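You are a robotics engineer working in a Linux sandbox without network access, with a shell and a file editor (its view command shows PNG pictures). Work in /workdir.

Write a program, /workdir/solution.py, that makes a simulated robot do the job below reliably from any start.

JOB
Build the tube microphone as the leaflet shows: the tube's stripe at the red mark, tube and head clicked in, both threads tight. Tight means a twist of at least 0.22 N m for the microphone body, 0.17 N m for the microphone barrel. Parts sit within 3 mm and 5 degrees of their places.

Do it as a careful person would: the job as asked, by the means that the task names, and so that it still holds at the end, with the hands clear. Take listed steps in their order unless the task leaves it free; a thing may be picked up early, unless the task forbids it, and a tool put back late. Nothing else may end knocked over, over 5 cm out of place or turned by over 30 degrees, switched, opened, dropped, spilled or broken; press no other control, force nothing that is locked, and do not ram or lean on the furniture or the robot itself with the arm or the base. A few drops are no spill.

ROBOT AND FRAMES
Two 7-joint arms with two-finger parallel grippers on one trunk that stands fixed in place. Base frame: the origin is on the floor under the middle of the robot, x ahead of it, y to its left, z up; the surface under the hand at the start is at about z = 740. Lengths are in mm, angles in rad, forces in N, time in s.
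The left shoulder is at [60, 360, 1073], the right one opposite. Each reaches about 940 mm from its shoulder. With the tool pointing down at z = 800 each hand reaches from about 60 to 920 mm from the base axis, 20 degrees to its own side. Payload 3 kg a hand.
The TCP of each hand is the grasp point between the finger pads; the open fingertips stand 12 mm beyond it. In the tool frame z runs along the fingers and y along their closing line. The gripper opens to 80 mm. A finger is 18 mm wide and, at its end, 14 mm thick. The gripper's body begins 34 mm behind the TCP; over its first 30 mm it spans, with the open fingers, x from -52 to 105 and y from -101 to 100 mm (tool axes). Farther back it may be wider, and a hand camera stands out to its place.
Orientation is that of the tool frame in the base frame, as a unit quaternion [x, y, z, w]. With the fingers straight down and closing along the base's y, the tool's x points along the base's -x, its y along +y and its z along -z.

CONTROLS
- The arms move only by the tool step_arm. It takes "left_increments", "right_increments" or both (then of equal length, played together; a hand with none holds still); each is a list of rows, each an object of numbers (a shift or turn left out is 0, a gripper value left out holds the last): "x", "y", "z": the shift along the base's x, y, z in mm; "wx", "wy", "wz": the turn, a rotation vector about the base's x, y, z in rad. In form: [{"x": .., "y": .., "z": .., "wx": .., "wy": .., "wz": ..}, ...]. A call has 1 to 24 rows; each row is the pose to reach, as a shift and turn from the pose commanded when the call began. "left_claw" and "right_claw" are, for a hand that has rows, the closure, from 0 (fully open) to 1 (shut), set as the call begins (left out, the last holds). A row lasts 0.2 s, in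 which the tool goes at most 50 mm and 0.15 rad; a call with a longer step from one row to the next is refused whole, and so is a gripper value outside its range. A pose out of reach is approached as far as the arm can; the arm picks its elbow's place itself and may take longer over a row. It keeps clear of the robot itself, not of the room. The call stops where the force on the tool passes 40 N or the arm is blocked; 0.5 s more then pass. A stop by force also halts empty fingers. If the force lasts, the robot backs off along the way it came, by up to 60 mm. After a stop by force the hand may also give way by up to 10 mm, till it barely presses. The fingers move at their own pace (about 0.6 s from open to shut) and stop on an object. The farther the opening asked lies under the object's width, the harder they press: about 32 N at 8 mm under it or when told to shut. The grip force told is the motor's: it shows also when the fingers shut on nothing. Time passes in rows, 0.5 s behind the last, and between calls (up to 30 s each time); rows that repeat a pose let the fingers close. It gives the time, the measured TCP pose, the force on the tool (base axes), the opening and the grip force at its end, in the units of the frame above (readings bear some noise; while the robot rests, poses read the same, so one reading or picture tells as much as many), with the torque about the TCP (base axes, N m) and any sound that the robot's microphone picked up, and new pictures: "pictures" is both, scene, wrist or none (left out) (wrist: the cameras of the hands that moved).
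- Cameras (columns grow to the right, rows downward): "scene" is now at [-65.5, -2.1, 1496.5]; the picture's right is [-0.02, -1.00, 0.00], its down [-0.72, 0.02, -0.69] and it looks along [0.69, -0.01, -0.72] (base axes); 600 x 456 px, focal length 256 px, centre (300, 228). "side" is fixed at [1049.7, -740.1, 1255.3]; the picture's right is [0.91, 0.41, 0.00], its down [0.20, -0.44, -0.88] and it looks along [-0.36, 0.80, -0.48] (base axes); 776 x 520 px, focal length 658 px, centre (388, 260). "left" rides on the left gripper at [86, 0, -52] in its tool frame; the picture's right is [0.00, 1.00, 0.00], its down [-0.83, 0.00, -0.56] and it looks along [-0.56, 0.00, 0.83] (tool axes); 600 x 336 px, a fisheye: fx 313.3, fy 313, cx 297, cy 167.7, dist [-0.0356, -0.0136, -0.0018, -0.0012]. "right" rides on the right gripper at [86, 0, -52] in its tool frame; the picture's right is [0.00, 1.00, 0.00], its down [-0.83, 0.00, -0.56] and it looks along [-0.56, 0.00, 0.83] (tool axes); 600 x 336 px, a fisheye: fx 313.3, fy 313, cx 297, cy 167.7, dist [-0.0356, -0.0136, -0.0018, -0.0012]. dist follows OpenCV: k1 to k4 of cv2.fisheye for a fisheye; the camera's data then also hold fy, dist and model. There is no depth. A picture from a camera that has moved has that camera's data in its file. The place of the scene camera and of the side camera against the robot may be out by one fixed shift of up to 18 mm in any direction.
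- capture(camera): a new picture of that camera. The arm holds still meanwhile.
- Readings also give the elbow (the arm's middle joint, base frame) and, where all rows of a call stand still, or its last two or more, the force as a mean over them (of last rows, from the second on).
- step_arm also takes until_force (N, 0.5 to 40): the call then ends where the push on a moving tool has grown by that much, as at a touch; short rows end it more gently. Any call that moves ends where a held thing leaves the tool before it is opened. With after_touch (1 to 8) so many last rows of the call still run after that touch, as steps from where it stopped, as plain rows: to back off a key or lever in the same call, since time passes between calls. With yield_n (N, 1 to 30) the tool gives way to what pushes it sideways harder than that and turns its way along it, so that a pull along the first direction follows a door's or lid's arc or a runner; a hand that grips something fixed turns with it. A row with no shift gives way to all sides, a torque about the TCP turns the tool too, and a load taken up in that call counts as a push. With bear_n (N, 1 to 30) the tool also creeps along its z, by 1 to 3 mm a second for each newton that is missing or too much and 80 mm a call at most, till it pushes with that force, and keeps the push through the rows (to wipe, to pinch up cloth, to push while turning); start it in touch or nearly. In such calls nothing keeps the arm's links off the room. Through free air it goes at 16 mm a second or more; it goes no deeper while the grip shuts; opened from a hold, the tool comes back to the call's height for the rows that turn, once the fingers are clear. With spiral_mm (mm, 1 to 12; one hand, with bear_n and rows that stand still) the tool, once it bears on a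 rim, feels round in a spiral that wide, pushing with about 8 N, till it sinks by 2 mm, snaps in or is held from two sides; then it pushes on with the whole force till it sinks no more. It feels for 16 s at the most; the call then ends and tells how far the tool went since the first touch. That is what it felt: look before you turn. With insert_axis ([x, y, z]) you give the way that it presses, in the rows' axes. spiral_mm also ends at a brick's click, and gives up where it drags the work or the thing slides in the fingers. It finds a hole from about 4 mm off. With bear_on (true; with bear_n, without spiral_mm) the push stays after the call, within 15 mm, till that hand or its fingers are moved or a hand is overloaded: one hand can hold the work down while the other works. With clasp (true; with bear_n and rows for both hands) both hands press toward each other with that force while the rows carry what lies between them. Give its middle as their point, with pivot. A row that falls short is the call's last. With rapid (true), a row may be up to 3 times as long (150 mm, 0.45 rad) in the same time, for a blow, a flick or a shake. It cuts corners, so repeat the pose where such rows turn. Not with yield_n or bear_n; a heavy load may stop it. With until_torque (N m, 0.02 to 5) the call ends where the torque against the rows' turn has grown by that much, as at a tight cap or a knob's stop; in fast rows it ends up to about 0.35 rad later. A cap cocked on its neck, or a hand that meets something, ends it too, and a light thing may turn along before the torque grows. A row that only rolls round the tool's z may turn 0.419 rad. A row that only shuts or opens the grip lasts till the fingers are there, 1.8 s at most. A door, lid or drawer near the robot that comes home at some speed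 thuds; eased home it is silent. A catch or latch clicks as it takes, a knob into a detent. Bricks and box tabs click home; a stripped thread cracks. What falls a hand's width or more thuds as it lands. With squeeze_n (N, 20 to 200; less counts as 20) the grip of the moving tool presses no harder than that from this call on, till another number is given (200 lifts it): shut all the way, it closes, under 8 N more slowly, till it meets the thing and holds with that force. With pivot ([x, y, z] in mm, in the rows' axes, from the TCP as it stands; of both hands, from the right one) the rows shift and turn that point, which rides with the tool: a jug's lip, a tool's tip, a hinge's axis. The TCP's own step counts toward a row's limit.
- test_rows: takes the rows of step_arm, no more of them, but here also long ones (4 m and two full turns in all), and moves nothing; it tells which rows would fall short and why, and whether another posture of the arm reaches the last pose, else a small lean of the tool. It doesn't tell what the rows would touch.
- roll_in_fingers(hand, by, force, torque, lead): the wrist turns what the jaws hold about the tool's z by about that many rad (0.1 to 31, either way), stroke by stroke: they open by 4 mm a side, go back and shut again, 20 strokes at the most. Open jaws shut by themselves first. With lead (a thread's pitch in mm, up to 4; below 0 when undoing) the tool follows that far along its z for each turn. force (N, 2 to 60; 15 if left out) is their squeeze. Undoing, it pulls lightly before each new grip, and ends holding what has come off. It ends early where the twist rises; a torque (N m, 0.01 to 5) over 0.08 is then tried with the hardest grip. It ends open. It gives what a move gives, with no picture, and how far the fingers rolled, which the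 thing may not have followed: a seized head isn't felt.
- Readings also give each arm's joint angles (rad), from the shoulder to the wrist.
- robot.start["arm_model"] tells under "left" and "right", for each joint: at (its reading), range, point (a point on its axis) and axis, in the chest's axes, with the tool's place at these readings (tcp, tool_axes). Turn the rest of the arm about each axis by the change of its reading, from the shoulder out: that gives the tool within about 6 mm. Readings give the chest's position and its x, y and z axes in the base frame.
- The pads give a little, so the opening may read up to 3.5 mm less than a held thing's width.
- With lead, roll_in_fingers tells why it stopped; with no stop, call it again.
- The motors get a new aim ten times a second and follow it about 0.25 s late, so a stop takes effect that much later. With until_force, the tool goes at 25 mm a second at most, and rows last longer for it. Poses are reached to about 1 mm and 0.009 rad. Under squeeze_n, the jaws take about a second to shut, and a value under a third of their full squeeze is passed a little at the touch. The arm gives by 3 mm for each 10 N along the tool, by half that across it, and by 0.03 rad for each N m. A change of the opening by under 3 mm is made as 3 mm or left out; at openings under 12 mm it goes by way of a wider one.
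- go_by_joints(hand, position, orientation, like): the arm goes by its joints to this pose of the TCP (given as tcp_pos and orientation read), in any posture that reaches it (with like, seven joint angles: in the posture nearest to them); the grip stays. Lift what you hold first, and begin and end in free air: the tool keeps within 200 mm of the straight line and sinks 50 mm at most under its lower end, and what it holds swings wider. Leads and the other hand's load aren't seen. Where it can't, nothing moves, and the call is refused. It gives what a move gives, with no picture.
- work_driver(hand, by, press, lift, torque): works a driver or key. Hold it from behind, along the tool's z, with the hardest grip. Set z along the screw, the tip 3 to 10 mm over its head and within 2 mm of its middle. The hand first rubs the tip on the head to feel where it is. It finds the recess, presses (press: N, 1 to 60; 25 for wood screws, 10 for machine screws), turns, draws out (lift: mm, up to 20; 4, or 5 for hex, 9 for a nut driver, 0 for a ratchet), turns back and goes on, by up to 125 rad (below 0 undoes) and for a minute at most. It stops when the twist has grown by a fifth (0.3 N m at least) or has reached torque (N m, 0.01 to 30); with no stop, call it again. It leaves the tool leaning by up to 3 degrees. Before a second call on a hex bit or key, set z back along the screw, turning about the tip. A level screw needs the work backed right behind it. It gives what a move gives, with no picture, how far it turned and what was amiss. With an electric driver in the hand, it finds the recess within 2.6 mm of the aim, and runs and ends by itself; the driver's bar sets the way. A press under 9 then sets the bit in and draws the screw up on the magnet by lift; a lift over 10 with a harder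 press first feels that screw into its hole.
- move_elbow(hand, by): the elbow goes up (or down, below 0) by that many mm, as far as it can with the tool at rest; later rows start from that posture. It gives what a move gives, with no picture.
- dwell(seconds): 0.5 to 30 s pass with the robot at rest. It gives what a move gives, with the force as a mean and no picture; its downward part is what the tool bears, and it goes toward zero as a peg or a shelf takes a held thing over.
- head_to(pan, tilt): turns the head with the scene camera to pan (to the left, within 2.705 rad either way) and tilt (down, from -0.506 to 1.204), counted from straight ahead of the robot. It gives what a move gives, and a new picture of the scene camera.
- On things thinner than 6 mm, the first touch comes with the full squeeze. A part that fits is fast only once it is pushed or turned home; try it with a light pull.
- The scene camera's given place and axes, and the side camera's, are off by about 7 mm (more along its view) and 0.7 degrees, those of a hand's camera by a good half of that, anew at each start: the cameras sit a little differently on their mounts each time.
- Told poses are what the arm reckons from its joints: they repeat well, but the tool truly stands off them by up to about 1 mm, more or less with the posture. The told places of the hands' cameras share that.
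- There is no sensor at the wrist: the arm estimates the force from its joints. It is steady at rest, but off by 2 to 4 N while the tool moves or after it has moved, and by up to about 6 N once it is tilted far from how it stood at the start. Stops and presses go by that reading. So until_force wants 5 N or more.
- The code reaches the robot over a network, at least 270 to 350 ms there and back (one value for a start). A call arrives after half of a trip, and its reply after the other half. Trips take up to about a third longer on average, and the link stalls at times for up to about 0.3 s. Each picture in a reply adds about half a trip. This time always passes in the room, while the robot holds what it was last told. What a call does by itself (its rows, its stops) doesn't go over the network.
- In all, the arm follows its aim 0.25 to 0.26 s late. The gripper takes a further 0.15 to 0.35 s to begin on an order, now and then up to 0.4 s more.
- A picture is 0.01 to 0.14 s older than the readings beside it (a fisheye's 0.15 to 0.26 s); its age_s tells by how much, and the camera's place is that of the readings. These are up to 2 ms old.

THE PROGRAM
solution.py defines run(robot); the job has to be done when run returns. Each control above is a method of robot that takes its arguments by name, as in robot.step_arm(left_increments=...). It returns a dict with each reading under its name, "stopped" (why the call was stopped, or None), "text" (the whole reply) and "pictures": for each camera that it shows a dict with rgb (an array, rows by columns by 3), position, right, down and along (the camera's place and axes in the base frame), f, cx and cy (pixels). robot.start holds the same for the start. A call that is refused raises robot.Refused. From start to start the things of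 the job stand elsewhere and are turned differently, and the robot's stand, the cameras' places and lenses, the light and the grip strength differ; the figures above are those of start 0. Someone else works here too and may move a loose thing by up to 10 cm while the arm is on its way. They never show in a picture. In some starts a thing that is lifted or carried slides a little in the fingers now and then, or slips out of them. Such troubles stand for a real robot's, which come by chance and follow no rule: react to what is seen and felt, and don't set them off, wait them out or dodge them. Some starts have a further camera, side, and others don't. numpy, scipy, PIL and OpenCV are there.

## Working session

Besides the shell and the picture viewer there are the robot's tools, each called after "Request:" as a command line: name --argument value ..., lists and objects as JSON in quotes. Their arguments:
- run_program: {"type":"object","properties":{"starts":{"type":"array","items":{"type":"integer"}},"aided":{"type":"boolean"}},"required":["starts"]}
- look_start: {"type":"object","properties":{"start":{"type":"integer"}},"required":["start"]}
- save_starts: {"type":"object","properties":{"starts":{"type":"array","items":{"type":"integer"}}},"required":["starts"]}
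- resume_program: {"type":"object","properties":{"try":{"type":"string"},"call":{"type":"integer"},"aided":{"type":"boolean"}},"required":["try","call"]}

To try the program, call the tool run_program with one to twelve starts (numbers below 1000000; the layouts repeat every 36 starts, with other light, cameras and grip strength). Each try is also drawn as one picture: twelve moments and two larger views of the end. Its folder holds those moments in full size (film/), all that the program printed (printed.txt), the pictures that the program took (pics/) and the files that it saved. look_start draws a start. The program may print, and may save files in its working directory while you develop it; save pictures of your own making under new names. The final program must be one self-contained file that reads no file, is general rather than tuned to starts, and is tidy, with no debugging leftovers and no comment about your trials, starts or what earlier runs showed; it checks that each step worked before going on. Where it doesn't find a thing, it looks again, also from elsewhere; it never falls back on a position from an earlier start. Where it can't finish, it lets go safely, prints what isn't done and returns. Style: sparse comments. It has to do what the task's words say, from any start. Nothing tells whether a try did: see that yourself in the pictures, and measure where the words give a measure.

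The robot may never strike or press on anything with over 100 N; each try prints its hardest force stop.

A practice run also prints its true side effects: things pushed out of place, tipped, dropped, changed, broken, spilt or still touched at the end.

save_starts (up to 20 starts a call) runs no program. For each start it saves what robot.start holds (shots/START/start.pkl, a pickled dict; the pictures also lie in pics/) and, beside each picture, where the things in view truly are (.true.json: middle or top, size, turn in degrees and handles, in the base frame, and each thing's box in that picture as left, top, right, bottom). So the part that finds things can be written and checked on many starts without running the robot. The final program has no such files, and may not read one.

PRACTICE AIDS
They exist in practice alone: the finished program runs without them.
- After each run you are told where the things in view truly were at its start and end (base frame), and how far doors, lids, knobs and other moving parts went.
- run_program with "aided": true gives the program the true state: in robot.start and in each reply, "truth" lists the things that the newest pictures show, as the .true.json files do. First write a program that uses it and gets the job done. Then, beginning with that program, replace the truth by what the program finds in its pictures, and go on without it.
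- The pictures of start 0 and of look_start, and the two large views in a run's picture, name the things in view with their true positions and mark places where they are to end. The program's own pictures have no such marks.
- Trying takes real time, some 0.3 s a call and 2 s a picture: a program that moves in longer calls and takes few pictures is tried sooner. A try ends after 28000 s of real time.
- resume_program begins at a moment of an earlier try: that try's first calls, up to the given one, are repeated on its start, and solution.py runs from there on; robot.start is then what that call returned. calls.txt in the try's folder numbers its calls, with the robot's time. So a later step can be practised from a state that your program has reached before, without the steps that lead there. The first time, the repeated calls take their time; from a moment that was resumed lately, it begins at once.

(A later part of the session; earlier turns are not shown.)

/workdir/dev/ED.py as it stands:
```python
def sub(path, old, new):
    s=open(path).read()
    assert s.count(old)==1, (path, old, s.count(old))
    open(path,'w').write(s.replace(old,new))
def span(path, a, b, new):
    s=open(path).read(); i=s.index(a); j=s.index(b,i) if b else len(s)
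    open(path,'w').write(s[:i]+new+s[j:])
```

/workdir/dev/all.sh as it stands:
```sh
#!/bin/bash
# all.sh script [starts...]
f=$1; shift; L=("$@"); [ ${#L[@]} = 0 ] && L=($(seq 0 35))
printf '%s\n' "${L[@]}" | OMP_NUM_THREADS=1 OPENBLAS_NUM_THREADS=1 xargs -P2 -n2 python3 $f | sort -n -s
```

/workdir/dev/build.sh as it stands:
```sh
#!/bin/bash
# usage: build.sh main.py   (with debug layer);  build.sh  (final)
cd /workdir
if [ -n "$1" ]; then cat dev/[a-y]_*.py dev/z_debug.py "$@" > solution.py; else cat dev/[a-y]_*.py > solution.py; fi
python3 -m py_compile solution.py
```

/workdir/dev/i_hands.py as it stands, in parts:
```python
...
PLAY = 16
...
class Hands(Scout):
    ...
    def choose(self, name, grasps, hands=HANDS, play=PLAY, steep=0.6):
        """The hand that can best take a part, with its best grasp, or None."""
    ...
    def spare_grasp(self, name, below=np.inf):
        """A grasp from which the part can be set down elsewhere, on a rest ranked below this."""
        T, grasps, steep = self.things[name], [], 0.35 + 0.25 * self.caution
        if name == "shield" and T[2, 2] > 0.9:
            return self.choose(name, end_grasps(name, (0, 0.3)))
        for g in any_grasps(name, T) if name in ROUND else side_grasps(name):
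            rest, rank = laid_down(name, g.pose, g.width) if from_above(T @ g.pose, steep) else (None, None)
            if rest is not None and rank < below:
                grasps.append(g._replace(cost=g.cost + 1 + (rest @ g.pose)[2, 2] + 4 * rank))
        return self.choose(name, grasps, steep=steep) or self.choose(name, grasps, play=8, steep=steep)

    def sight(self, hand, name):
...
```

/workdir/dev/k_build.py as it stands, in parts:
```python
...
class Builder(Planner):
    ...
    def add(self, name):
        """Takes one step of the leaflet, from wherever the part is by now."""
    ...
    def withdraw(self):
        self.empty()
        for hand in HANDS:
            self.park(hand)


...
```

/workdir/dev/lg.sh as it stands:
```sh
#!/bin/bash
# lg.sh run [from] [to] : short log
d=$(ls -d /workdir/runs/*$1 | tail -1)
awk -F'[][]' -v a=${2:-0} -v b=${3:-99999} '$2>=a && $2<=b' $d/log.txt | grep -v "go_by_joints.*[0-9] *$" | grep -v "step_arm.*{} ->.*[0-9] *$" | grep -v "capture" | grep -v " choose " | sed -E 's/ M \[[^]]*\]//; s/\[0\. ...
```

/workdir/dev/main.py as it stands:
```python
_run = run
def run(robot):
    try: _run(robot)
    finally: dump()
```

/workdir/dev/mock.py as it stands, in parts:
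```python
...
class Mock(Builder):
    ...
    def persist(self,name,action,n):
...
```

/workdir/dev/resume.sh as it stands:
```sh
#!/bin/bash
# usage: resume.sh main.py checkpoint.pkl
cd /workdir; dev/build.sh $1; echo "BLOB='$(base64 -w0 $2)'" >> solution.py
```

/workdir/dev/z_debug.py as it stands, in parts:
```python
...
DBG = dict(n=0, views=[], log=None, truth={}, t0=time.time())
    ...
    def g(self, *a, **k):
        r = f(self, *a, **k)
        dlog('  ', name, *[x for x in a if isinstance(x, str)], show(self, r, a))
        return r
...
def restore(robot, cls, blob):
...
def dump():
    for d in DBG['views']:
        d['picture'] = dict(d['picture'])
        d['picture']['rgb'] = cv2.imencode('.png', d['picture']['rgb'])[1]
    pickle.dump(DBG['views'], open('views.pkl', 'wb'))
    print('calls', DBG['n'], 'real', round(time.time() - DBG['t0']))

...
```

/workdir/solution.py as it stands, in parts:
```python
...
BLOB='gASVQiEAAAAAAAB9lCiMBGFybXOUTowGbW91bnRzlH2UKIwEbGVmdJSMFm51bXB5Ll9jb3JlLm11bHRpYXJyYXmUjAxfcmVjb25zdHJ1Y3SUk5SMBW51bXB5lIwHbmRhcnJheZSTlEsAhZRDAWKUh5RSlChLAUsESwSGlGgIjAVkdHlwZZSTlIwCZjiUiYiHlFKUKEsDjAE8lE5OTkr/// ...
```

```bash
cd /workdir/dev; W=170 ./lg.sh 044_start285 | grep -v " fit " | grep -vE "claw" | head -150
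```

```text
[92] best body q 0.42 [795.24 117.11 772.65] hd -132 tilt 109
[97] best tube q 0.38 [642.62 188.2 758.08] hd -93 tilt 96
[97] spot tube True [641.89 188.23 757.11] hd -94 tilt 96
[97] CHECKPOINT body
[100] spot body True [794.53 117.7 772.83] hd -132 tilt 110
[103] spot body True [794.42 117.94 772.67] hd -132 tilt 111
[107] t237 step_arm left [ 0.39 0.32 -24.99 0. 0. 0. ] {'until_force': 12} -> [790.2 112.3 772.8] F [ 1.8 -0.9 0. ] w 68.4 0.1 
[110] check_load left body at [-1.94 0.01 7.58] z [-0.94 -0. 0.33] TRUE body [779.0, 100.0, 790.0] yaw -132.0 tilt 110 z [758.0, 823.0]
[113] t251 step_arm left [ 1.32 0.43 -68.26 0. 0. 0. ] {'until_force': 6} -> [806.9 -5.2 768.1] F [ 0.5 -0.4 -1. ] w 51.0 37.8 stopped in row 19 (left hand): felt; 
[115] put_down left 
[117] spot body True [798.86 -2.38 764.75] hd -45 tilt 89
[120] best body q 0.10 [812.01 -10.74 788. ] hd 32 tilt 180
[120] spot body True [799.2 -2.65 765.26] hd -45 tilt 90
[124] t266 step_arm left [ 6.46 -6.39 -23.29 0. 0. 0. ] {'until_force': 12} -> [805.5 -7.2 767.8] F [ 0.7 -1. -0.4] w 67.2 0.0 
[127] check_load left body at [-1.81 -0.02 7.36] z [-0.93 0. 0.37] TRUE body [816.0, -20.0, 791.0] yaw -135.0 tilt 90 z [762.0, 819.0]
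[130] t278 step_arm left [ 1.09 0.1 -68.11 0. 0. 0. ] {'until_force': 6} -> [806.8 -5.2 767.9] F [1.7 0.1 0.4] w 51.3 37.8 stopped in row 19 (left hand): felt; 
[132] put_down left 
[134] best body q 0.12 [798.61 -28.62 788. ] hd 128 tilt 180
[134] spot body True [793.62 -6.57 764.7 ] hd -46 tilt 89
[137] best body q 0.08 [796.67 -9.92 788. ] hd -153 tilt 180
[137] spot body True [793.85 -6.82 765.01] hd -46 tilt 90
[141] t294 step_arm left [ 6.32 -6.55 -23.28 0. 0. 0. ] {'until_force': 12} -> [800.6 -11.2 767.7] F [1.2 0.2 1.3] w 67.2 0.0 
[144] check_load left body at [-1.78 -0.01 7.71] z [-0.93 0. 0.37] TRUE body [810.0, -25.0, 790.0] yaw -137.0 tilt 90 z [755.0, 825.0]
[147] t306 step_arm left [ 1.05 0.27 -68.04 -0. -0. 0. ] {'until_force': 6} -> [806.5 -5.2 767.9] F [-0.2 0.8 -0.2] w 51.0 38.0 stopped in row 19 (left hand): felt; 
[149] put_down left 
[151] best body q 0.12 [800.69 -4.27 788. ] hd -55 tilt 180
[151] spot body True [798.75 -1.64 764.5 ] hd -45 tilt 89
[154] best body q 0.09 [833.16 -15. 788. ] hd 179 tilt 180
[154] spot body True [798.82 -1.88 765.25] hd -45 tilt 90
[158] t322 step_arm left [ 6.41 -6.45 -23.29 0. 0. 0. ] {'until_force': 12} -> [805.1 -6.8 768. ] F [1.3 0.1 0.6] w 67.2 0.1 
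[161] check_load left body at [-2.3 -0.03 7.69] z [-0.93 0. 0.37] TRUE body [816.0, -19.0, 790.0] yaw -136.0 tilt 90 z [755.0, 826.0]
[164] t334 step_arm left [ 1.47 0.36 -67.83 -0. 0. 0. ] {'until_force': 6} -> [806.8 -5.7 768.5] F [ 0. -0.2 0.7] w 51.3 37.9 stopped in row 19 (left hand): felt; 
[166] put_down left 
[168] spot body True [806.93 6.78 764.95] hd -44 tilt 89
[171] best body q 0.09 [841.71 -7.61 788. ] hd 163 tilt 180
[171] spot body True [807.18 6.5 764.99] hd -44 tilt 90
[175] t349 step_arm left [ 6.56 -6.32 -23.28 0. 0. 0. ] {'until_force': 12} -> [813.8 1.4 768.4] F [-0.9 -0.4 0.1] w 67.2 0.0 
[178] check_load left body at [-2.32 0.01 7.75] z [-0.93 0. 0.37] TRUE body [825.0, -11.0, 791.0] yaw -133.0 tilt 90 z [760.0, 821.0]
[181] t361 step_arm left [ 1.04 -0.1 -68.83 0. -0. -0. ] {'until_force': 6} -> [807. -5.9 768.5] F [ 0.3 -0.1 -1.1] w 51.6 38.6 stopped in row 20 (left hand): felt; 
[183] put_down left 
[185] best body q 0.13 [802.54 -3.66 788. ] hd -140 tilt 180
[185] spot body True [799.89 -0.7 764.71] hd -46 tilt 89
[188] best body q 0.07 [787.18 -0.8 788. ] hd 147 tilt 180
[188] spot body True [800.31 -0.85 765.07] hd -45 tilt 90
[192] t377 step_arm left [ 6.36 -6.45 -23.3 0. 0. 0. ] {'until_force': 12} -> [806.7 -6.4 768.4] F [ 1.1 1.2 -0.1] w 67.5 0.0 
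[194] PRINT Trouble with the body: the body has slipped out of the fingers.
[195] t381 step_arm left [-12.72 12.89 46.6 0. 0. 0. ] {} -> [802. -2.4 807.9] F [-0.5 0.1 -1.6] w 39.9 0.0 stopped in row 2 (left hand): the held thing left the tool; 
[220] best body q 0.44 [795.71 5.87 765.44] hd -45 tilt 89
[225] best tube q 0.44 [642.53 188.07 757.96] hd -95 tilt 96
[225] spot tube True [643.14 187.94 756.87] hd -95 tilt 96
[228] best body q 0.11 [804.55 -18.03 788. ] hd 115 tilt 180
[228] spot body True [795.79 6.37 764.77] hd -44 tilt 89
[231] best body q 0.09 [799.51 2.41 788. ] hd 48 tilt 180
[231] best body q 0.08 [799.3 2.88 788. ] hd -128 tilt 180
[231] spot body True [796.07 6.11 764.77] hd -43 tilt 90
[235] t472 step_arm left [ 4.46 -4.2 -24.24 0. 0. 0. ] {'until_force': 12} -> [802.7 1. 767.9] F [ 0. -0.2 0.5] w 67.8 0.1 
[238] check_load left body at [-1.82 -0.05 8.4 ] z [-0.97 -0. 0.24] TRUE body [813.0, -10.0, 791.0] yaw 39.0 tilt 90 z [765.0, 817.0]
[241] t484 step_arm left [ 1.68 0.02 -68.13 -0. -0. -0. ] {'until_force': 6} -> [807.4 24.2 768.3] F [ 0.7 -1.1 0.6] w 51.0 38.7 stopped in row 19 (left hand): felt; 
[243] put_down left 
[245] best body q 0.12 [809.27 8.19 788. ] hd 79 tilt 180
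[245] spot body True [802.07 32.44 764.86] hd -46 tilt 89
[248] best body q 0.10 [805.72 28.01 788. ] hd 55 tilt 180
[248] best body q 0.09 [805.86 27.87 788. ] hd 69 tilt 180
[248] spot body True [802.44 31.78 765.02] hd -45 tilt 90
[252] t501 step_arm left [ 4.32 -4.38 -24.23 0. 0. 0. ] {'until_force': 12} -> [809.9 26.6 768.3] F [-0.6 0. 0.4] w 67.2 0.0 
[255] check_load left body at [-1.69 -0.01 8.1 ] z [-0.97 -0. 0.25] TRUE body [820.0, 15.0, 791.0] yaw 43.0 tilt 90 z [762.0, 820.0]
[258] t513 step_arm left [ 1.16 0.94 -68.39 -0. -0. 0. ] {'until_force': 6} -> [806.8 24.5 767.7] F [ 0.2 -1.3 -1.5] w 51.3 38.1 stopped in row 20 (left hand): felt; 
[260] put_down left 
[262] best body q 0.12 [807.99 5.91 788. ] hd 49 tilt 180
[262] spot body True [800.69 30.95 765.07] hd -45 tilt 89
[265] best body q 0.09 [804.77 26.41 788. ] hd -36 tilt 180
[265] best body q 0.09 [805. 26.5 788. ] hd 61 tilt 180
[265] spot body True [801.18 30.51 765.24] hd -45 tilt 90
[269] t530 step_arm left [ 4.36 -4.41 -24.22 0. 0. 0. ] {'until_force': 12} -> [807.4 25.1 768.9] F [-0.6 -0.7 0.7] w 67.2 0.1 
[272] check_load left body at [-2.45 -0.01 8.1 ] z [-0.97 -0. 0.25] TRUE body [817.0, 13.0, 791.0] yaw 43.0 tilt 90 z [761.0, 821.0]
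[274] t541 step_arm left [ 2.03 -0.19 -66.97 0. -0. 0. ] {'until_force': 6} -> [807.3 23.8 768.5] F [ 0.8 -1.3 0.3] w 51.3 38.3 stopped in row 19 (left hand): felt; 
[276] put_down left 
[278] best body q 0.12 [810.01 6.54 788. ] hd 113 tilt 180
[278] spot body True [802.32 31.47 765.04] hd -45 tilt 89
[281] best body q 0.09 [807.03 26.84 788. ] hd 65 tilt 180
[281] best body q 0.08 [805.02 5.71 788. ] hd 90 tilt 180
[281] spot body True [803.1 31.02 765.06] hd -45 tilt 90
[285] t558 step_arm left [ 4.38 -4.39 -24.22 0. 0. 0. ] {'until_force': 12} -> [809.7 25.5 767.4] F [-0.3 -1.1 0.7] w 67.5 0.1 
[288] check_load left body at [-1.75 0. 7.84] z [-0.97 -0. 0.25] TRUE body [820.0, 14.0, 791.0] yaw 43.0 tilt 90 z [759.0, 823.0]
[291] t570 step_arm left [ 1.25 -0.23 -68.25 0. -0. 0. ] {'until_force': 6} -> [807. 24.2 767.9] F [-0.1 -0.7 -0.6] w 51.6 37.6 stopped in row 19 (left hand): felt; 
[293] put_down left 
[295] best body q 0.12 [811.52 8.86 788. ] hd 154 tilt 180
[295] spot body True [803.39 33.29 765.47] hd -45 tilt 89
[298] best body q 0.10 [807.6 27.63 788. ] hd 128 tilt 180
[298] best body q 0.10 [807.66 27.59 788. ] hd 173 tilt 180
[298] spot body True [803.87 31.97 765.57] hd -45 tilt 90
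[302] t586 step_arm left [ 4.38 -4.41 -24.22 0. 0. 0. ] {'until_force': 12} -> [810.3 27.2 768.6] F [ 0.5 -1.3 0.3] w 67.8 0.1 
[305] check_load left body at [-2.33 0. 8.09] z [-0.97 -0. 0.25] TRUE body [821.0, 14.0, 791.0] yaw 44.0 tilt 90 z [756.0, 825.0]
[308] t598 step_arm left [ 1.52 -0.08 -67.56 -0. -0. 0. ] {'until_force': 6} -> [807.6 24.2 768.5] F [-0.5 0.2 2.2] w 51.3 38.3 
[310] put_down left 
[312] best body q 0.13 [808.62 29.11 788. ] hd -176 tilt 180
[312] spot body True [804.13 33.64 764.94] hd -45 tilt 89
[315] best body q 0.08 [807.8 29.39 788. ] hd -105 tilt 180
[315] best body q 0.07 [827.31 31.33 788. ] hd 102 tilt 180
[315] spot body True [804.68 32.98 764.63] hd -45 tilt 90
[319] t615 step_arm left [ 4.4 -4.37 -24.22 0. 0. 0. ] {'until_force': 12} -> [811.5 27.8 767.9] F [ 1.1 -0.7 -0.5] w 67.2 0.1 
[322] check_load left body at [-1.45 -0.02 8.02] z [-0.97 -0. 0.25] TRUE body [821.0, 16.0, 791.0] yaw 45.0 tilt 90 z [755.0, 827.0]
[325] t628 step_arm left [ 1.05 0.3 -68.97 0. 0. -0. ] {'until_force': 6} -> [805.2 23.3 767.6] F [-1.6 -0.3 2.7] w 51.3 38.5 
[327] put_down left 
[329] best body q 0.11 [805.44 24.79 788. ] hd -122 tilt 180
[329] spot body True [802.22 31.2 765.1 ] hd -61 tilt 89
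[332] best body q 0.10 [804.71 26.14 788. ] hd 112 tilt 180
[332] spot body True [802.39 30.91 765.15] hd -61 tilt 90
[336] t644 step_arm left [ 3.01 -5.33 -24.24 0. 0. 0. ] {'until_force': 12} -> [806.8 24. 768.6] F [ 1.2 -0.5 -0.1] w 67.2 0.0 
[339] check_load left body at [-2.19 0.01 7.54] z [-0.97 0. 0.25] TRUE body [814.0, 9.0, 790.0] yaw 26.0 tilt 93 z [752.0, 828.0]
[342] t656 step_arm left [ 1.81 0.68 -67.11 -0. -0. -0. ] {'until_force': 6} -> [805.6 23.7 769.1] F [-0.9 -1. 3.6] w 51.6 37.4 
[344] put_down left 
[344] PRINT Trouble with the body: no hand can take the body.
[374] spot tube True [641.71 187.96 756.79] hd -93 tilt 96
[376] best body q 0.11 [808.37 6.8 788. ] hd 166 tilt 180
[376] spot body True [806.83 32.49 764.49] hd -59 tilt 89
[379] best body q 0.10 [809.69 27.42 788. ] hd 14 tilt 180
[379] spot body True [807.06 31.95 764.99] hd -59 tilt 90
[383] t732 step_arm left [ 3.26 -5.43 -24.18 0. 0. 0. ] {'until_force': 12} -> [812.4 26.3 767.9] F [0.1 0.5 0.5] w 67.5 0.1 
[386] check_load left body at [-1.53 0.02 7.86] z [-0.97 -0. 0.26] TRUE body [820.0, 12.0, 791.0] yaw 31.0 tilt 90 z [756.0, 827.0]
[389] t744 step_arm left [ 1.55 0.17 -69.16 0. -0. 0. ] {'until_force': 6} -> [807.3 24.3 767.7] F [-2.1 -1.2 3.3] w 51.3 38.3 
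[391] put_down left 
[393] best body q 0.10 [815.84 10.66 788. ] hd 110 tilt 180
[393] spot body True [807.35 36.33 765.25] hd -44 tilt 89
[396] best body q 0.09 [811.16 32.16 788. ] hd -140 tilt 180
[396] spot body True [807.58 36.03 765.1 ] hd -43 tilt 89
[400] t762 step_arm left [ 4.71 -4.47 -24.14 0. 0. 0. ] {'until_force': 12} -> [814.5 30.8 768.2] F [ 1.1 -0.9 0.2] w 67.2 0.2 
[403] check_load left body at [-2. -0.02 8.34] z [-0.97 -0. 0.25] TRUE body [825.0, 19.0, 791.0] yaw 46.0 tilt 90 z [761.0, 821.0]
[406] t774 step_arm left [ 1.57 0.64 -68.59 0. 0. -0. ] {'until_force': 6} -> [806. 23.3 768.1] F [-0.2 -1.2 0.1] w 51.3 38.7 stopped in row 20 (left hand): felt; 
[408] put_down left 
[410] best body q 0.09 [799.72 5.13 788. ] hd 140 tilt 180
[410] spot body True [800.88 30.38 764.61] hd -60 tilt 89
[413] spot body True [801.36 30.17 765.29] hd -61 tilt 90
[417] t789 step_arm left [ 4.44 -7.89 -23.3 0. 0. 0. ] {'until_force': 12} -> [805.7 24.1 767.8] F [ 0.2 -0.7 0.2] w 67.5 0.0 
[420] check_load left body at [-1.9 0. 8.84] z [-0.93 -0. 0.37] TRUE body [813.0, 9.0, 791.0] yaw 29.0 tilt 90 z [761.0, 821.0]
[423] t801 step_arm left [ 1.23 0.1 -68.6 -0. 0. -0. ] {'until_force': 6} -> [805.9 -7.5 768.1] F [0.4 0.1 0. ] w 51.3 38.3 stopped in row 20 (left hand): felt; 
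[425] put_down left 
[431] spot body True [797.35 -3.14 765.53] hd -60 tilt 90
[434] spot body True [797.01 -2.89 765.15] hd -60 tilt 90
[438] t828 step_arm right [ 2.37 8.41 -23.42 0. 0. 0. ] {'until_force': 12} -> [817.9 -39.2 768.2] F [ 2.2 -1.9 -1.7] w 56.1 0.0 
[441] check_load right body at [-2.81 -0.75 42.74] z [ 0.97 -0. -0.25] TRUE body [808.0, -20.0, 791.0] yaw 30.0 tilt 90 z [758.0, 823.0]
[447] t846 step_arm right [ 0.25 0.25 -67.88 -0. -0. -0. ] {'until_force': 6} -> [798.8 -88. 785.9] F [-0.8 0.1 -0.6] w 36.0 30.4 stopped in row 19 (right hand): felt; 
[449] put_down right 
[456] spot body True [798.81 -89.97 740. ] hd -46 tilt 0
[459] spot body True [798.35 -89.84 740. ] hd -45 tilt 0
[463] t869 step_arm right [ 0. 0. -25. 0. 0. 0.] {'until_force': 12} -> [798.8 -89.2 759.3] F [-0.4 -1.8 0.1] w 68.1 0.0 
[468] check_load right body at [-0.06 0.07 19.24] z [ 0. 0. -1.] TRUE body [618.0, 34.0, 838.0] yaw 38.0 tilt 0 z [814.0, 862.0]
[468] sight_work [588.84 36.82 739.83] hd 173 tilt 0 TRUE foot [590.0, 37.0, 762.0] yaw 172.0 tilt 0 z [740.0, 785.0]
[470] check_load right body at [-0.16 0.08 19.18] z [ 0. 0. -1.] TRUE body [620.0, 33.0, 820.0] yaw 38.0 tilt 0 z [796.0, 844.0]
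[470] sight_work [588.77 37.24 740.18] hd 173 tilt 0 TRUE foot [590.0, 37.0, 762.0] yaw 172.0 tilt 0 z [740.0, 785.0]
```

```bash
cd /workdir/dev; grep -E "^\[(110|115|127|132|420|425|441)\]" ../runs/044_start285/log.txt | grep -v " fit " | cut -c1-150 | uniq -c | head -60
```

```text
      1 [110] t240 capture left  {} -> [789.8 112.8 797.7] F [-0.3  1.6 -2.4] M [-0.4   0.13  0.04] w 51.0 37.7 
      1 [110]    check_load left body at [-1.94  0.01  7.58] z [-0.94 -0.    0.33] TRUE body [779.0, 100.0, 790.0] yaw -132.0 tilt 110 z [758.0, 823.0]
      1 [110]    choose body None
      1 [110]    choose body right w40 cost 1.00
      1 [115] t254 step_arm left [-14.25  14.11  56.55   0.     0.     0.  ] {} -> [792.3   9.9 824.6] F [ 0.  -1.6 -0.5] M [-0.04  0.04  0.07] w 67.2 0.1 
      1 [115]    put_down left 
      1 [115]    choose body left w52 cost 4.44
      1 [127] t270 capture left  {} -> [804.9  -7.  793.3] F [-0.7 -0.3 -2.3] M [-0.1   0.02  0.07] w 51.3 38.6 
      1 [127]    check_load left body at [-1.81 -0.02  7.36] z [-0.93  0.    0.37] TRUE body [816.0, -20.0, 791.0] yaw -135.0 tilt 90 z [762.0, 819.0]
      3 [127]    choose body None
      1 [127]    choose body right w40 cost 1.00
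      1 [132] t281 step_arm left [-15.61  15.63  55.79   0.     0.     0.  ] {} -> [790.5  10.6 824.1] F [-0.1 -1.3 -0.2] M [-0.06  0.    0.07] w 67.2 0.0 
      1 [132]    put_down left 
      1 [132]    choose body left w52 cost 4.44
      1 [420] t792 capture left  {} -> [805.8  23.7 792.7] F [ 0.8 -1.1 -3.5] M [ 0.05  0.16 -0.02] w 51.3 38.3 
      1 [420]    check_load left body at [-1.9   0.    8.84] z [-0.93 -0.    0.37] TRUE body [813.0, 9.0, 791.0] yaw 29.0 tilt 90 z [761.0, 821.0]
      1 [420]    choose body right w40 cost 1.00
      1 [425] t804 step_arm left [-11.02  18.89  55.87   0.     0.     0.  ] {} -> [794.2  11.7 823.3] F [-0.4 -0.9 -0.8] M [-0.14  0.06 -0.04] w 67.5 0.1 
      1 [425]    put_down left 
      1 [425]    choose body right w40 cost 1.00
      1 [441] t831 capture right  {} -> [818.1 -39.  792.6] F [ 0.1 -1.  -2.8] M [-0.02 -0.04 -0.02] w 36.0 30.2 
      1 [441]    check_load right body at [-2.81 -0.75 42.74] z [ 0.97 -0.   -0.25] TRUE body [808.0, -20.0, 791.0] yaw 30.0 tilt 90 z [758.0, 823.0]
      5 [441]    choose body None
      1 [441]    choose body right w52 cost 0.00
```

```bash
cd /workdir/dev; python3 - <<'EOF'
from ED import *
sub('i_hands.py','''        T, grasps, steep = self.things[name], [], 0.35 + 0.25 * self.caution''','''        T, ranked, steep = self.things[name], {}, 0.35 + 0.25 * self.caution''')
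sub('i_hands.py','''                grasps.append(g._replace(cost=g.cost + 1 + (rest @ g.pose)[2, 2] + 4 * rank))
        return self.choose(name, grasps, steep=steep) or self.choose(name, grasps, play=8, steep=steep)
''','''                ranked.setdefault(rank, []).append(g._replace(cost=g.cost + 1 + (rest @ g.pose)[2, 2]))
        choices = (self.choose(name, ranked[rank], play=play, steep=steep) for rank in sorted(ranked) for play in (PLAY, 8))
        return next(filter(None, choices), None)
''')
EOF
cat > main_r.py <<'EOF'
def run(robot):
    job = restore(robot, Builder, BLOB); DBG['n'] = 249
    try:
        job.persist('barrel', lambda: job.add('barrel'), 4); job.withdraw()
    finally: dump()
EOF
cd ..; dev/resume.sh dev/main_r.py runs/043_start232/cp_249_barrel.pkl; sed -n 1,200p dev/mock.py
```

```text
"""mock.py starts... : runs the whole flow kinematically with perfect sight"""
exec(open('/workdir/dev/off.py').read().split("if __name__")[0]); exec(open('/workdir/dev/top.py').read())
import traceback
class Mock(Builder):
    def call(self,control,**k):
        self.ncalls+=1; g=self.reading; stopped=None
        hand=k.get('hand') or ('left' if 'left_increments' in k else 'right'); arm=self.arms[hand]; q=self.joints(hand)
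        if control=='go_by_joints': q=np.array(k['like'])
        elif control=='step_arm':
            T=arm.tool(q)
            for r in k[hand+'_increments']:
                G=pose(T[:3,3]+[r['x'],r['y'],r['z']],turn([r['wx'],r['wy'],r['wz']])@T[:3,:3])
                Q,ok=arm.solve(G,q,20)
                if not ok[0] or arm.ease(Q)[0]<-0.01 : self.notes.append(f'short {sys._getframe(2).f_code.co_name}/{sys._getframe(3).f_code.co_name}'); break
                q=Q[0]
            if hand+'_claw' in k:
                want=80*(1-k[hand+'_claw']); fr=sys._getframe(3)
                g[hand+'_grip_width']=fr.f_locals['width']-1.5 if fr.f_code.co_name=='close_in' else want; g[hand+'_finger_force']=30*(fr.f_code.co_name=='close_in')
            if 'until_force' in k and k['until_force']>20: self.snapped=True
        elif control=='roll_in_fingers': stopped='twist'
        T=arm.tool(q); g[hand+'_joint angles']=q; g[hand+'_tcp_pos']=T[:3,3]; g[hand+'_orientation']=Rotation.from_matrix(T[:3,:3]).as_quat()
        return dict(stopped=stopped,text='')
    def look(self,hand):
        class V: tool=self.at[hand]
        return V
    def sight(self,hand,name):
        T=self.things[name]
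        if name=='foot': self.things[name]=shift(*T[:2,3],TABLE)@spin(Z,bearing(T[:,0]))
        return True
    def check_load(self,hand): return self.look(hand)
    def sight_work(self,*a,**k):
        if k.get('doubt') and NOISE:
            stud=k['pivot'][0,3]<0; P=shift(*k['pivot'][:2,3])
            self.things['foot']=self.things['foot']@P@shift(*RNG.normal(0,(2.5,1.5)))@spin(Z,RNG.normal(0,.1 if stud else .015))@inv(P)
    def watch(self,h): return self.at[h]
    def survey(self):
        for hand in HANDS:
            self.call('go_by_joints',hand=hand,like=self.joints(hand)); self.at[hand]=self.told(hand)
            self.glide(hand, moved(self.at[hand], max(1110 - self.at[hand][2, 3], 0) * Z))
        self.overview(STATIONS[0]); self.study_tube()
    def overview(self,st):
        self.casts=dict.fromkeys(HANDS,0); return super().overview(st)
    def spot(self,*a): return True
    def find(self,names): pass
    def tighten(self,hand,w): return True
    def inspect(self,hand):
        if gap(*self.at.values())>200: self.face(hand)
        name,grip=self.held[hand]; now=self.joints(hand)[6]
        near,far=sorted(self.roll_range(hand),key=lambda e:abs(e-now))
        if abs(far-near)<5: self.notes.append(f'roll {name} {abs(far-near):.1f}')
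        for roll in np.linspace(near,far,9) if name=='tube' else [np.clip(far,now-np.pi/2,now+np.pi/2)]: self.swing(hand,np.r_[self.joints(hand)[:6],roll])
        if name=='tube': self.held[hand]=name,grip@spin(Z,RNG.uniform(0,6.3))
    def find_mark(self,v): pass
    def push_clear(self,n): T=self.things[n]; super().push_clear(n); self.notes.append(f'nudge {n} {(self.things[n]-T)[:2,3].round()}')
    def hand_over(self,h): self.notes+=['pass shield']*(self.held[h][0]=='shield'); super().hand_over(h)
    def stands_at(self,name,view):
        if sys._getframe(1).f_code.co_name=='on_seat': return np.inf
        self.things[name]=self.seat(name); return 0
    def put_down(self,hand,users=None):
        n=self.held[hand][0]; self.notes.append('fetch '+n); super().put_down(hand,users)
    def drag_foot(self,drag,n): r=super().drag_foot(drag,n); self.notes.append('Bt- Bt+ Bs- Bs+ St- St+ Ss-'.split()[[d is drag for d in DRAGS].index(True)]+f'{n}'+'?'*(not r)); return r
    def foot_course(self):
        t=time.time(); d=self.detours(self.things['foot']); r=super().foot_course(); self.notes.append(f'd{d:.1f}({time.time()-t:.0f}s)'); return r
    def persist(self,name,action,n):
        if os.environ.get('FOOT') and name!='foot': return True
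        k={'body':2,'shield':0,'barrel':1}.get(name)
        if os.environ.get('DROP') and k is not None:
            was=self.things.pop(name)[:2,3]
            while True:
                T=shift(*(was+RNG.normal(0,70,2)),TABLE)@spin(Z,RNG.uniform(0,6.3))@RESTS[name][k]
                if self.room(put(T,BULK[name][:,:3])).min()>10: break
            self.things[name]=T; self.notes.append(f'[{name} {T[:2,3].round()} {np.degrees(bearing(T[:,2])):.0f}]')
        self.caution=1
        try: action(); self.notes+=['daring '+name]*(self.caution<1 and name!='foot')
        except Trouble as e:
            self.notes.append(f'!!{name}: {e}'); cv2.imwrite(f'/tmp/top{self.s:02d}{name}.png',top(self,(),0.4,f'{self.s} {name}'))
            pickle.dump({k:v for k,v in self.__dict__.items() if k not in('robot','arms')},open(f'/tmp/fail{self.s}{name}.pkl','wb'))
            self.held={}
            if name!='foot': self.things[name]=self.seat(name); self.built.append(name)
        return True
def mock(s):
    w=world(s); j=Mock(w.robot); j.things=w.things; j.ncalls=0; j.notes=[]; j.s=s
    for n,p in MISSING.get(s,{}).items(): j.things[n]=p
    if NOISE:
        for n in j.things: j.things[n]=moved(j.things[n],(*RNG.normal(0,1.5,2),0))
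    if os.environ.get('MOVE'):
        for n in RNG.choice(['foot',*[n for n in LOOSE if n in j.things]],int(os.environ['MOVE']),replace=False):
            for _ in range(500):
                a=RNG.uniform(0,6.3); d=RNG.uniform(50,100); T=moved(j.things[n],(d*np.cos(a),d*np.sin(a),0)); P=put(T,BULK[n][:,:3])
                if j.room(P,n).min()>15 and P[:,0].max()<960 and P[:,0].min()>380: j.things[n]=T; j.notes.append(f'[{n} {T[:2,3].round()}]'); break
    return j
def held_in(view,name,grip): return view@grip,1
NOISE=int(os.environ.get('SEED',0))>0
MISSING={}
RNG=np.random.default_rng([int(os.environ.get('SEED',0)),int(sys.argv[1]) if len(sys.argv)>1 else 0])
if __name__=='__main__':
  for s in map(int,sys.argv[1:]):
    t0=time.time(); j=mock(s); j.notes+=['no '+n for n in SEATS if n not in j.things]
    try: j.build(); j.withdraw()
    except Exception: j.notes.append(traceback.format_exc(-3))
    print(f'{s:2d}',round(time.time()-t0),j.ncalls,' | '.join(j.notes),flush=True)
```

Request:
resume_program --try "043_start232" --call 249 --aided true

```text
start 232: the program ran to its end; ended at 811 s after 67 calls; force stops 0; side effects: none; picture: runs/045_start232/film.png
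truly, at the start (base frame, mm): microphone foot middle [789.0, -120.0, 762.0], turned 15.0 degrees; shock washer middle [816.0, 68.0, 747.0], turned 46.0 degrees; tube damper ring middle [759.0, 326.0, 746.0], turned 134.0 degrees; pop shield middle [590.0, 382.0, 852.0], turned 90.0 degrees; microphone body middle [613.0, -126.0, 764.0], turned 97.0 degrees; microphone tube middle [739.0, 202.0, 756.0], turned -174.0 degrees; microphone barrel middle [620.0, 53.0, 766.0], turned -67.0 degrees; capsule head middle [504.0, 190.0, 765.0], turned 168.0 degrees; leaflet middle [361.0, 30.0, 873.0], turned 90.0 degrees
truly, at the end (base frame, mm): microphone foot middle [701.0, -95.0, 762.0], turned -71.0 degrees; shock washer middle [691.0, -67.0, 766.0], turned 35.0 degrees; tube damper ring middle [691.0, -67.0, 844.0], turned 80.0 degrees; pop shield middle [590.0, 382.0, 852.0], turned 90.0 degrees; microphone body middle [691.0, -67.0, 797.0], turned 171.0 degrees; microphone tube middle [691.0, -67.0, 843.0], turned 171.0 degrees; microphone barrel middle [691.0, -67.0, 851.0], turned -110.0 degrees; capsule head middle [504.0, 190.0, 765.0], turned 168.0 degrees; drum head middle [440.0, -605.0, 809.0], turned -90.0 degrees
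[316] calls 316 real 694
```

```bash
cd /workdir/dev; W=200 ./lg.sh 045_start232 | grep -v " fit " | cut -c1-420
```

```text
[249] CHECKPOINT barrel
[252] t599 step_arm right {'right_claw': 0.15} -> [ 400.4 -519.9 1130.3] F [ 1.1 -1.2 -1.7] w 68.5 0.0 
[256] best barrel q 0.16 [602.45 105.32 767.25] hd -69 tilt 90
[256] best barrel q 0.50 [621.74 55.76 766.28] hd 111 tilt 90
[256] spot barrel True [621.74 55.76 766.28] hd 111 tilt 90
[258] spot barrel True [622.42 55.89 766.08] hd 111 tilt 90
[261] best barrel q 0.14 [663.27 106.84 765.94] hd -148 tilt 90
[261] spot barrel True [622.14 55.84 766.13] hd 111 tilt 90
[265] t638 step_arm right [ 0.05 -0.1 -25. 0. 0. 0. ] {'until_force': 12} -> [612.7 80. 766.3] F [ 1.3 0.8 -0.2] w 68.5 0.1 
[266] t640 step_arm right {'right_claw': 0.5} -> [612.7 79.9 766.1] F [ 1.6 0.5 -0.5] w 51.5 27.9 
[270] t650 step_arm left {'left_claw': 0.15} -> [ 400.1 520.1 1129.7] F [-0.3 -2.5 -0.4] w 68.5 0.1 
[271] check_load right barrel at [-0.08 -0.19 26.18] z [-1. -0. 0.] TRUE barrel [682.0, 186.0, 843.0] yaw -134.0 tilt 44 z [785.0, 901.0]
[280] t664 step_arm left [ -8.43 -15.43 -17.77 0. 0. 0. ] {'until_force': 12} -> [689.3 200.5 860.1] F [-1.6 0.7 1.1] w 68.5 0.1 
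[281] t666 step_arm left {'left_claw': 0.5} -> [689.4 200.6 860.3] F [-1.5 0.9 1.3] w 52.1 28.1 
[282] t668 step_arm right {'right_claw': 0.0} -> [672.7 169.3 824.9] F [ 1.7 -2.3 -1.8] w 79.4 0.0 
[283] hand_over right 
[284] check_load left barrel at [-1.64 -0.1 74.41] z [-0. 0. -1.] TRUE barrel [682.0, 186.0, 842.0] yaw -134.0 tilt 44 z [784.0, 900.0]
[292] check_load left barrel at [-0.78 -0.16 75.37] z [-0.01 0. -1. ] TRUE barrel [691.0, -66.0, 960.0] yaw -94.0 tilt 0 z [908.0, 1012.0]
[292] sight_work [701.44 -93.43 739.95] hd -71 tilt 0 TRUE foot [701.0, -95.0, 762.0] yaw -71.0 tilt 0 z [740.0, 785.0]
[294] check_load left barrel at [-0.74 -0.17 75.39] z [-0.01 0. -1. ] TRUE barrel [691.0, -66.0, 943.0] yaw -94.0 tilt 0 z [891.0, 996.0]
[294] sight_work [701.68 -94.1 739.94] hd -71 tilt 0 TRUE foot [701.0, -95.0, 762.0] yaw -71.0 tilt 0 z [740.0, 785.0]
[296] check_load left barrel at [-0.73 -0.17 75.41] z [-0.01 0. -1. ] TRUE barrel [691.0, -66.0, 936.0] yaw -94.0 tilt 0 z [884.0, 988.0]
[296] sight_work [701.67 -94.02 739.91] hd -71 tilt 0 TRUE foot [701.0, -95.0, 762.0] yaw -71.0 tilt 0 z [740.0, 785.0]
[298] t697 step_arm left [ 0. 0. -87. 0. 0. 0.] {'until_force': 7} -> [691.9 -67.1 877.6] F [-0.6 -0.6 -2.1] w 52.1 27.6 stopped in row 24 (left hand): felt; 
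[298] height left barrel 2.8
[298] height left barrel 2.8
[299] t760 roll_in_fingers left {'by': 15.71, 'force': 15, 'torque': 0.27, 'lead': 1.5} -> [691.8 -66.6 875.2] F [-2.6 -0.9 -0.1] w 66.0 0.1 fingers rolled: 15.708 strokes: 7
[300] t786 roll_in_fingers left {'by': 15.71, 'force': 15, 'torque': 0.27, 'lead': 1.5} -> [691.7 -66.4 874.7] F [ 0. -1.7 -1.1] w 66.0 0.1 fingers rolled: 2.862 strokes: 4 stopped: the twist at the w
[307] t795 step_arm left {'squeeze_n': 25, 'left_claw': 1.0} -> [691.8 -66.9 875. ] F [-1.3 -1.4 -1.1] w 51.5 24.9 
[312] t802 step_arm left {'left_claw': 0.15} -> [691.7 -66.9 875. ] F [-1.4 -1.3 -0.3] w 67.6 0.1 
[312] tighten left True [-0.12, -0.06, -0.11, -0.09, -0.22, 0.12, 0.42, 0.25, 0.45]
[314] sight_work [702.05 -92.84 739.84] hd -71 tilt 0 TRUE foot [701.0, -95.0, 762.0] yaw -71.0 tilt 0 z [740.0, 785.0]
[314] stands_at barrel 0.4 TRUE barrel [691.0, -67.0, 851.0] yaw -110.0 tilt 0 z [799.0, 903.0]
[314] DONE barrel True TRUE barrel [691.0, -67.0, 851.0] yaw -110.0 tilt 0 z [799.0, 903.0]
[316] PRINT calls 316 real 694
```

```bash
cd /workdir/dev; DROP=1 SEED=5 timeout 570 ./all.sh mock.py $(seq 0 2 35) 2>&1 | cut -c1-260; ./build.sh dev/main.py
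```

```text
 0 24 334 d23.0(6s) | Bs+5 | d1.0(2s) | [body [ 502. -207.] -46] | fetch body | fetch body | [barrel [ 627. -403.] 0] | fetch head | [shield [456. 583.] -72] | pass shield
 2 16 301 d0.0(2s) | [body [ 520. -368.] 39] | fetch body | fetch body | [barrel [ 695. -244.] 0] | [shield [528. 424.] -99] | pass shield
 4 22 338 d21.3(6s) | Ss-6 | Bs-3 | d0.0(2s) | [body [ 868. -158.] -173] | fetch body | fetch body | [barrel [551. -59.] 0] | [shield [817. 612.] -128] | fetch shield | pass shield
 6 16 287 d0.0(2s) | [body [325. -53.] 15] | fetch body | fetch body | [barrel [291. 240.] 0] | [shield [ 633. -582.] 107] | pass shield
 8 14 232 d0.0(2s) | [body [504.  21.] -58] | fetch body | fetch body | [barrel [768. -16.] 0] | [shield [ 955. -638.] 153] | !!shield: no hand can take the shield
10 15 303 d0.0(2s) | [body [ 820. -129.] -162] | fetch body | fetch body | [barrel [ 607. -253.] 0] | [shield [876. 528.] -166] | pass shield
12 22 314 d1.0(3s) | [body [316. 210.] 11] | fetch body | fetch body | [barrel [615.  93.] 0] | fetch head | [shield [ 496. -527.] 30] | pass shield
14 18 333 d0.0(1s) | [body [643. -80.] 136] | fetch body | fetch body | [barrel [ 926. -116.] 0] | fetch barrel | [shield [582. 725.] -72] | fetch shield | pass shield
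16 44 335 d20.0(12s) | Bt-10 | Bs-7 | d2.0(16s) | [body [513. -76.] 6] | fetch body | fetch body | [barrel [833. -13.] 0] | fetch barrel | fetch head | [shield [440. 107.] 104] | !!shield: no hand can take the shield
18 25 329 d20.0(6s) | Bt-4 | d0.0(2s) | [body [589. -30.] -39] | fetch body | fetch body | [barrel [645. 230.] 0] | [shield [ 814. -453.] 71] | fetch shield | pass shield
20 28 332 d23.0(11s) | Bt+8 | Bs+7 | d0.0(2s) | [body [630. 212.] -126] | fetch body | fetch body | [barrel [562.  35.] 0] | [shield [450. 632.] -33] | pass shield
22 19 306 d1.0(2s) | [body [560. 123.] -26] | fetch body | fetch body | [barrel [653.  12.] 0] | fetch head | [shield [ 627. -519.] 83] | pass shield
24 64 307 d20.0(18s) | Ss-2 | d2.0(32s) | [body [534. -32.] 28] | fetch body | fetch body | [barrel [ 661. -417.] 0] | [shield [740. 655.] -87] | pass shield
26 45 310 d2.0(17s) | Bt-1 | St-8 | d1.0(2s) | [body [770. -25.] 72] | fetch body | fetch body | [barrel [ 992. -204.] 0] | !!barrel: no hand can take the barrel | [shield [845. 475.] -132] | fetch shield | pass shield
28 16 316 d0.0(2s) | [body [ 485. -370.] -45] | fetch body | fetch body | [barrel [ 858. -234.] 0] | fetch barrel | [shield [897. 249.] 164] | pass shield
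30 29 359 d20.0(7s) | Bs-1 | d1.0(2s) | [body [532. 189.] 147] | fetch body | fetch body | [barrel [ 633. -260.] 0] | fetch head | [shield [728. 204.] 94] | fetch shield | pass shield
32 26 383 d21.5(6s) | Bt-9 | d3.0(3s) | [body [ 850. -113.] -113] | fetch body | fetch body | fetch tube | [barrel [ 705. -346.] 0] | fetch barrel | fetch head | [shield [660. 103.] 77] | pass shield
34 19 318 d1.0(3s) | [body [ 365. -136.] 29] | fetch body | fetch body | fetch tube | [barrel [579. 103.] 0] | [shield [ 464. -615.] 30] | fetch shield | pass shield
```

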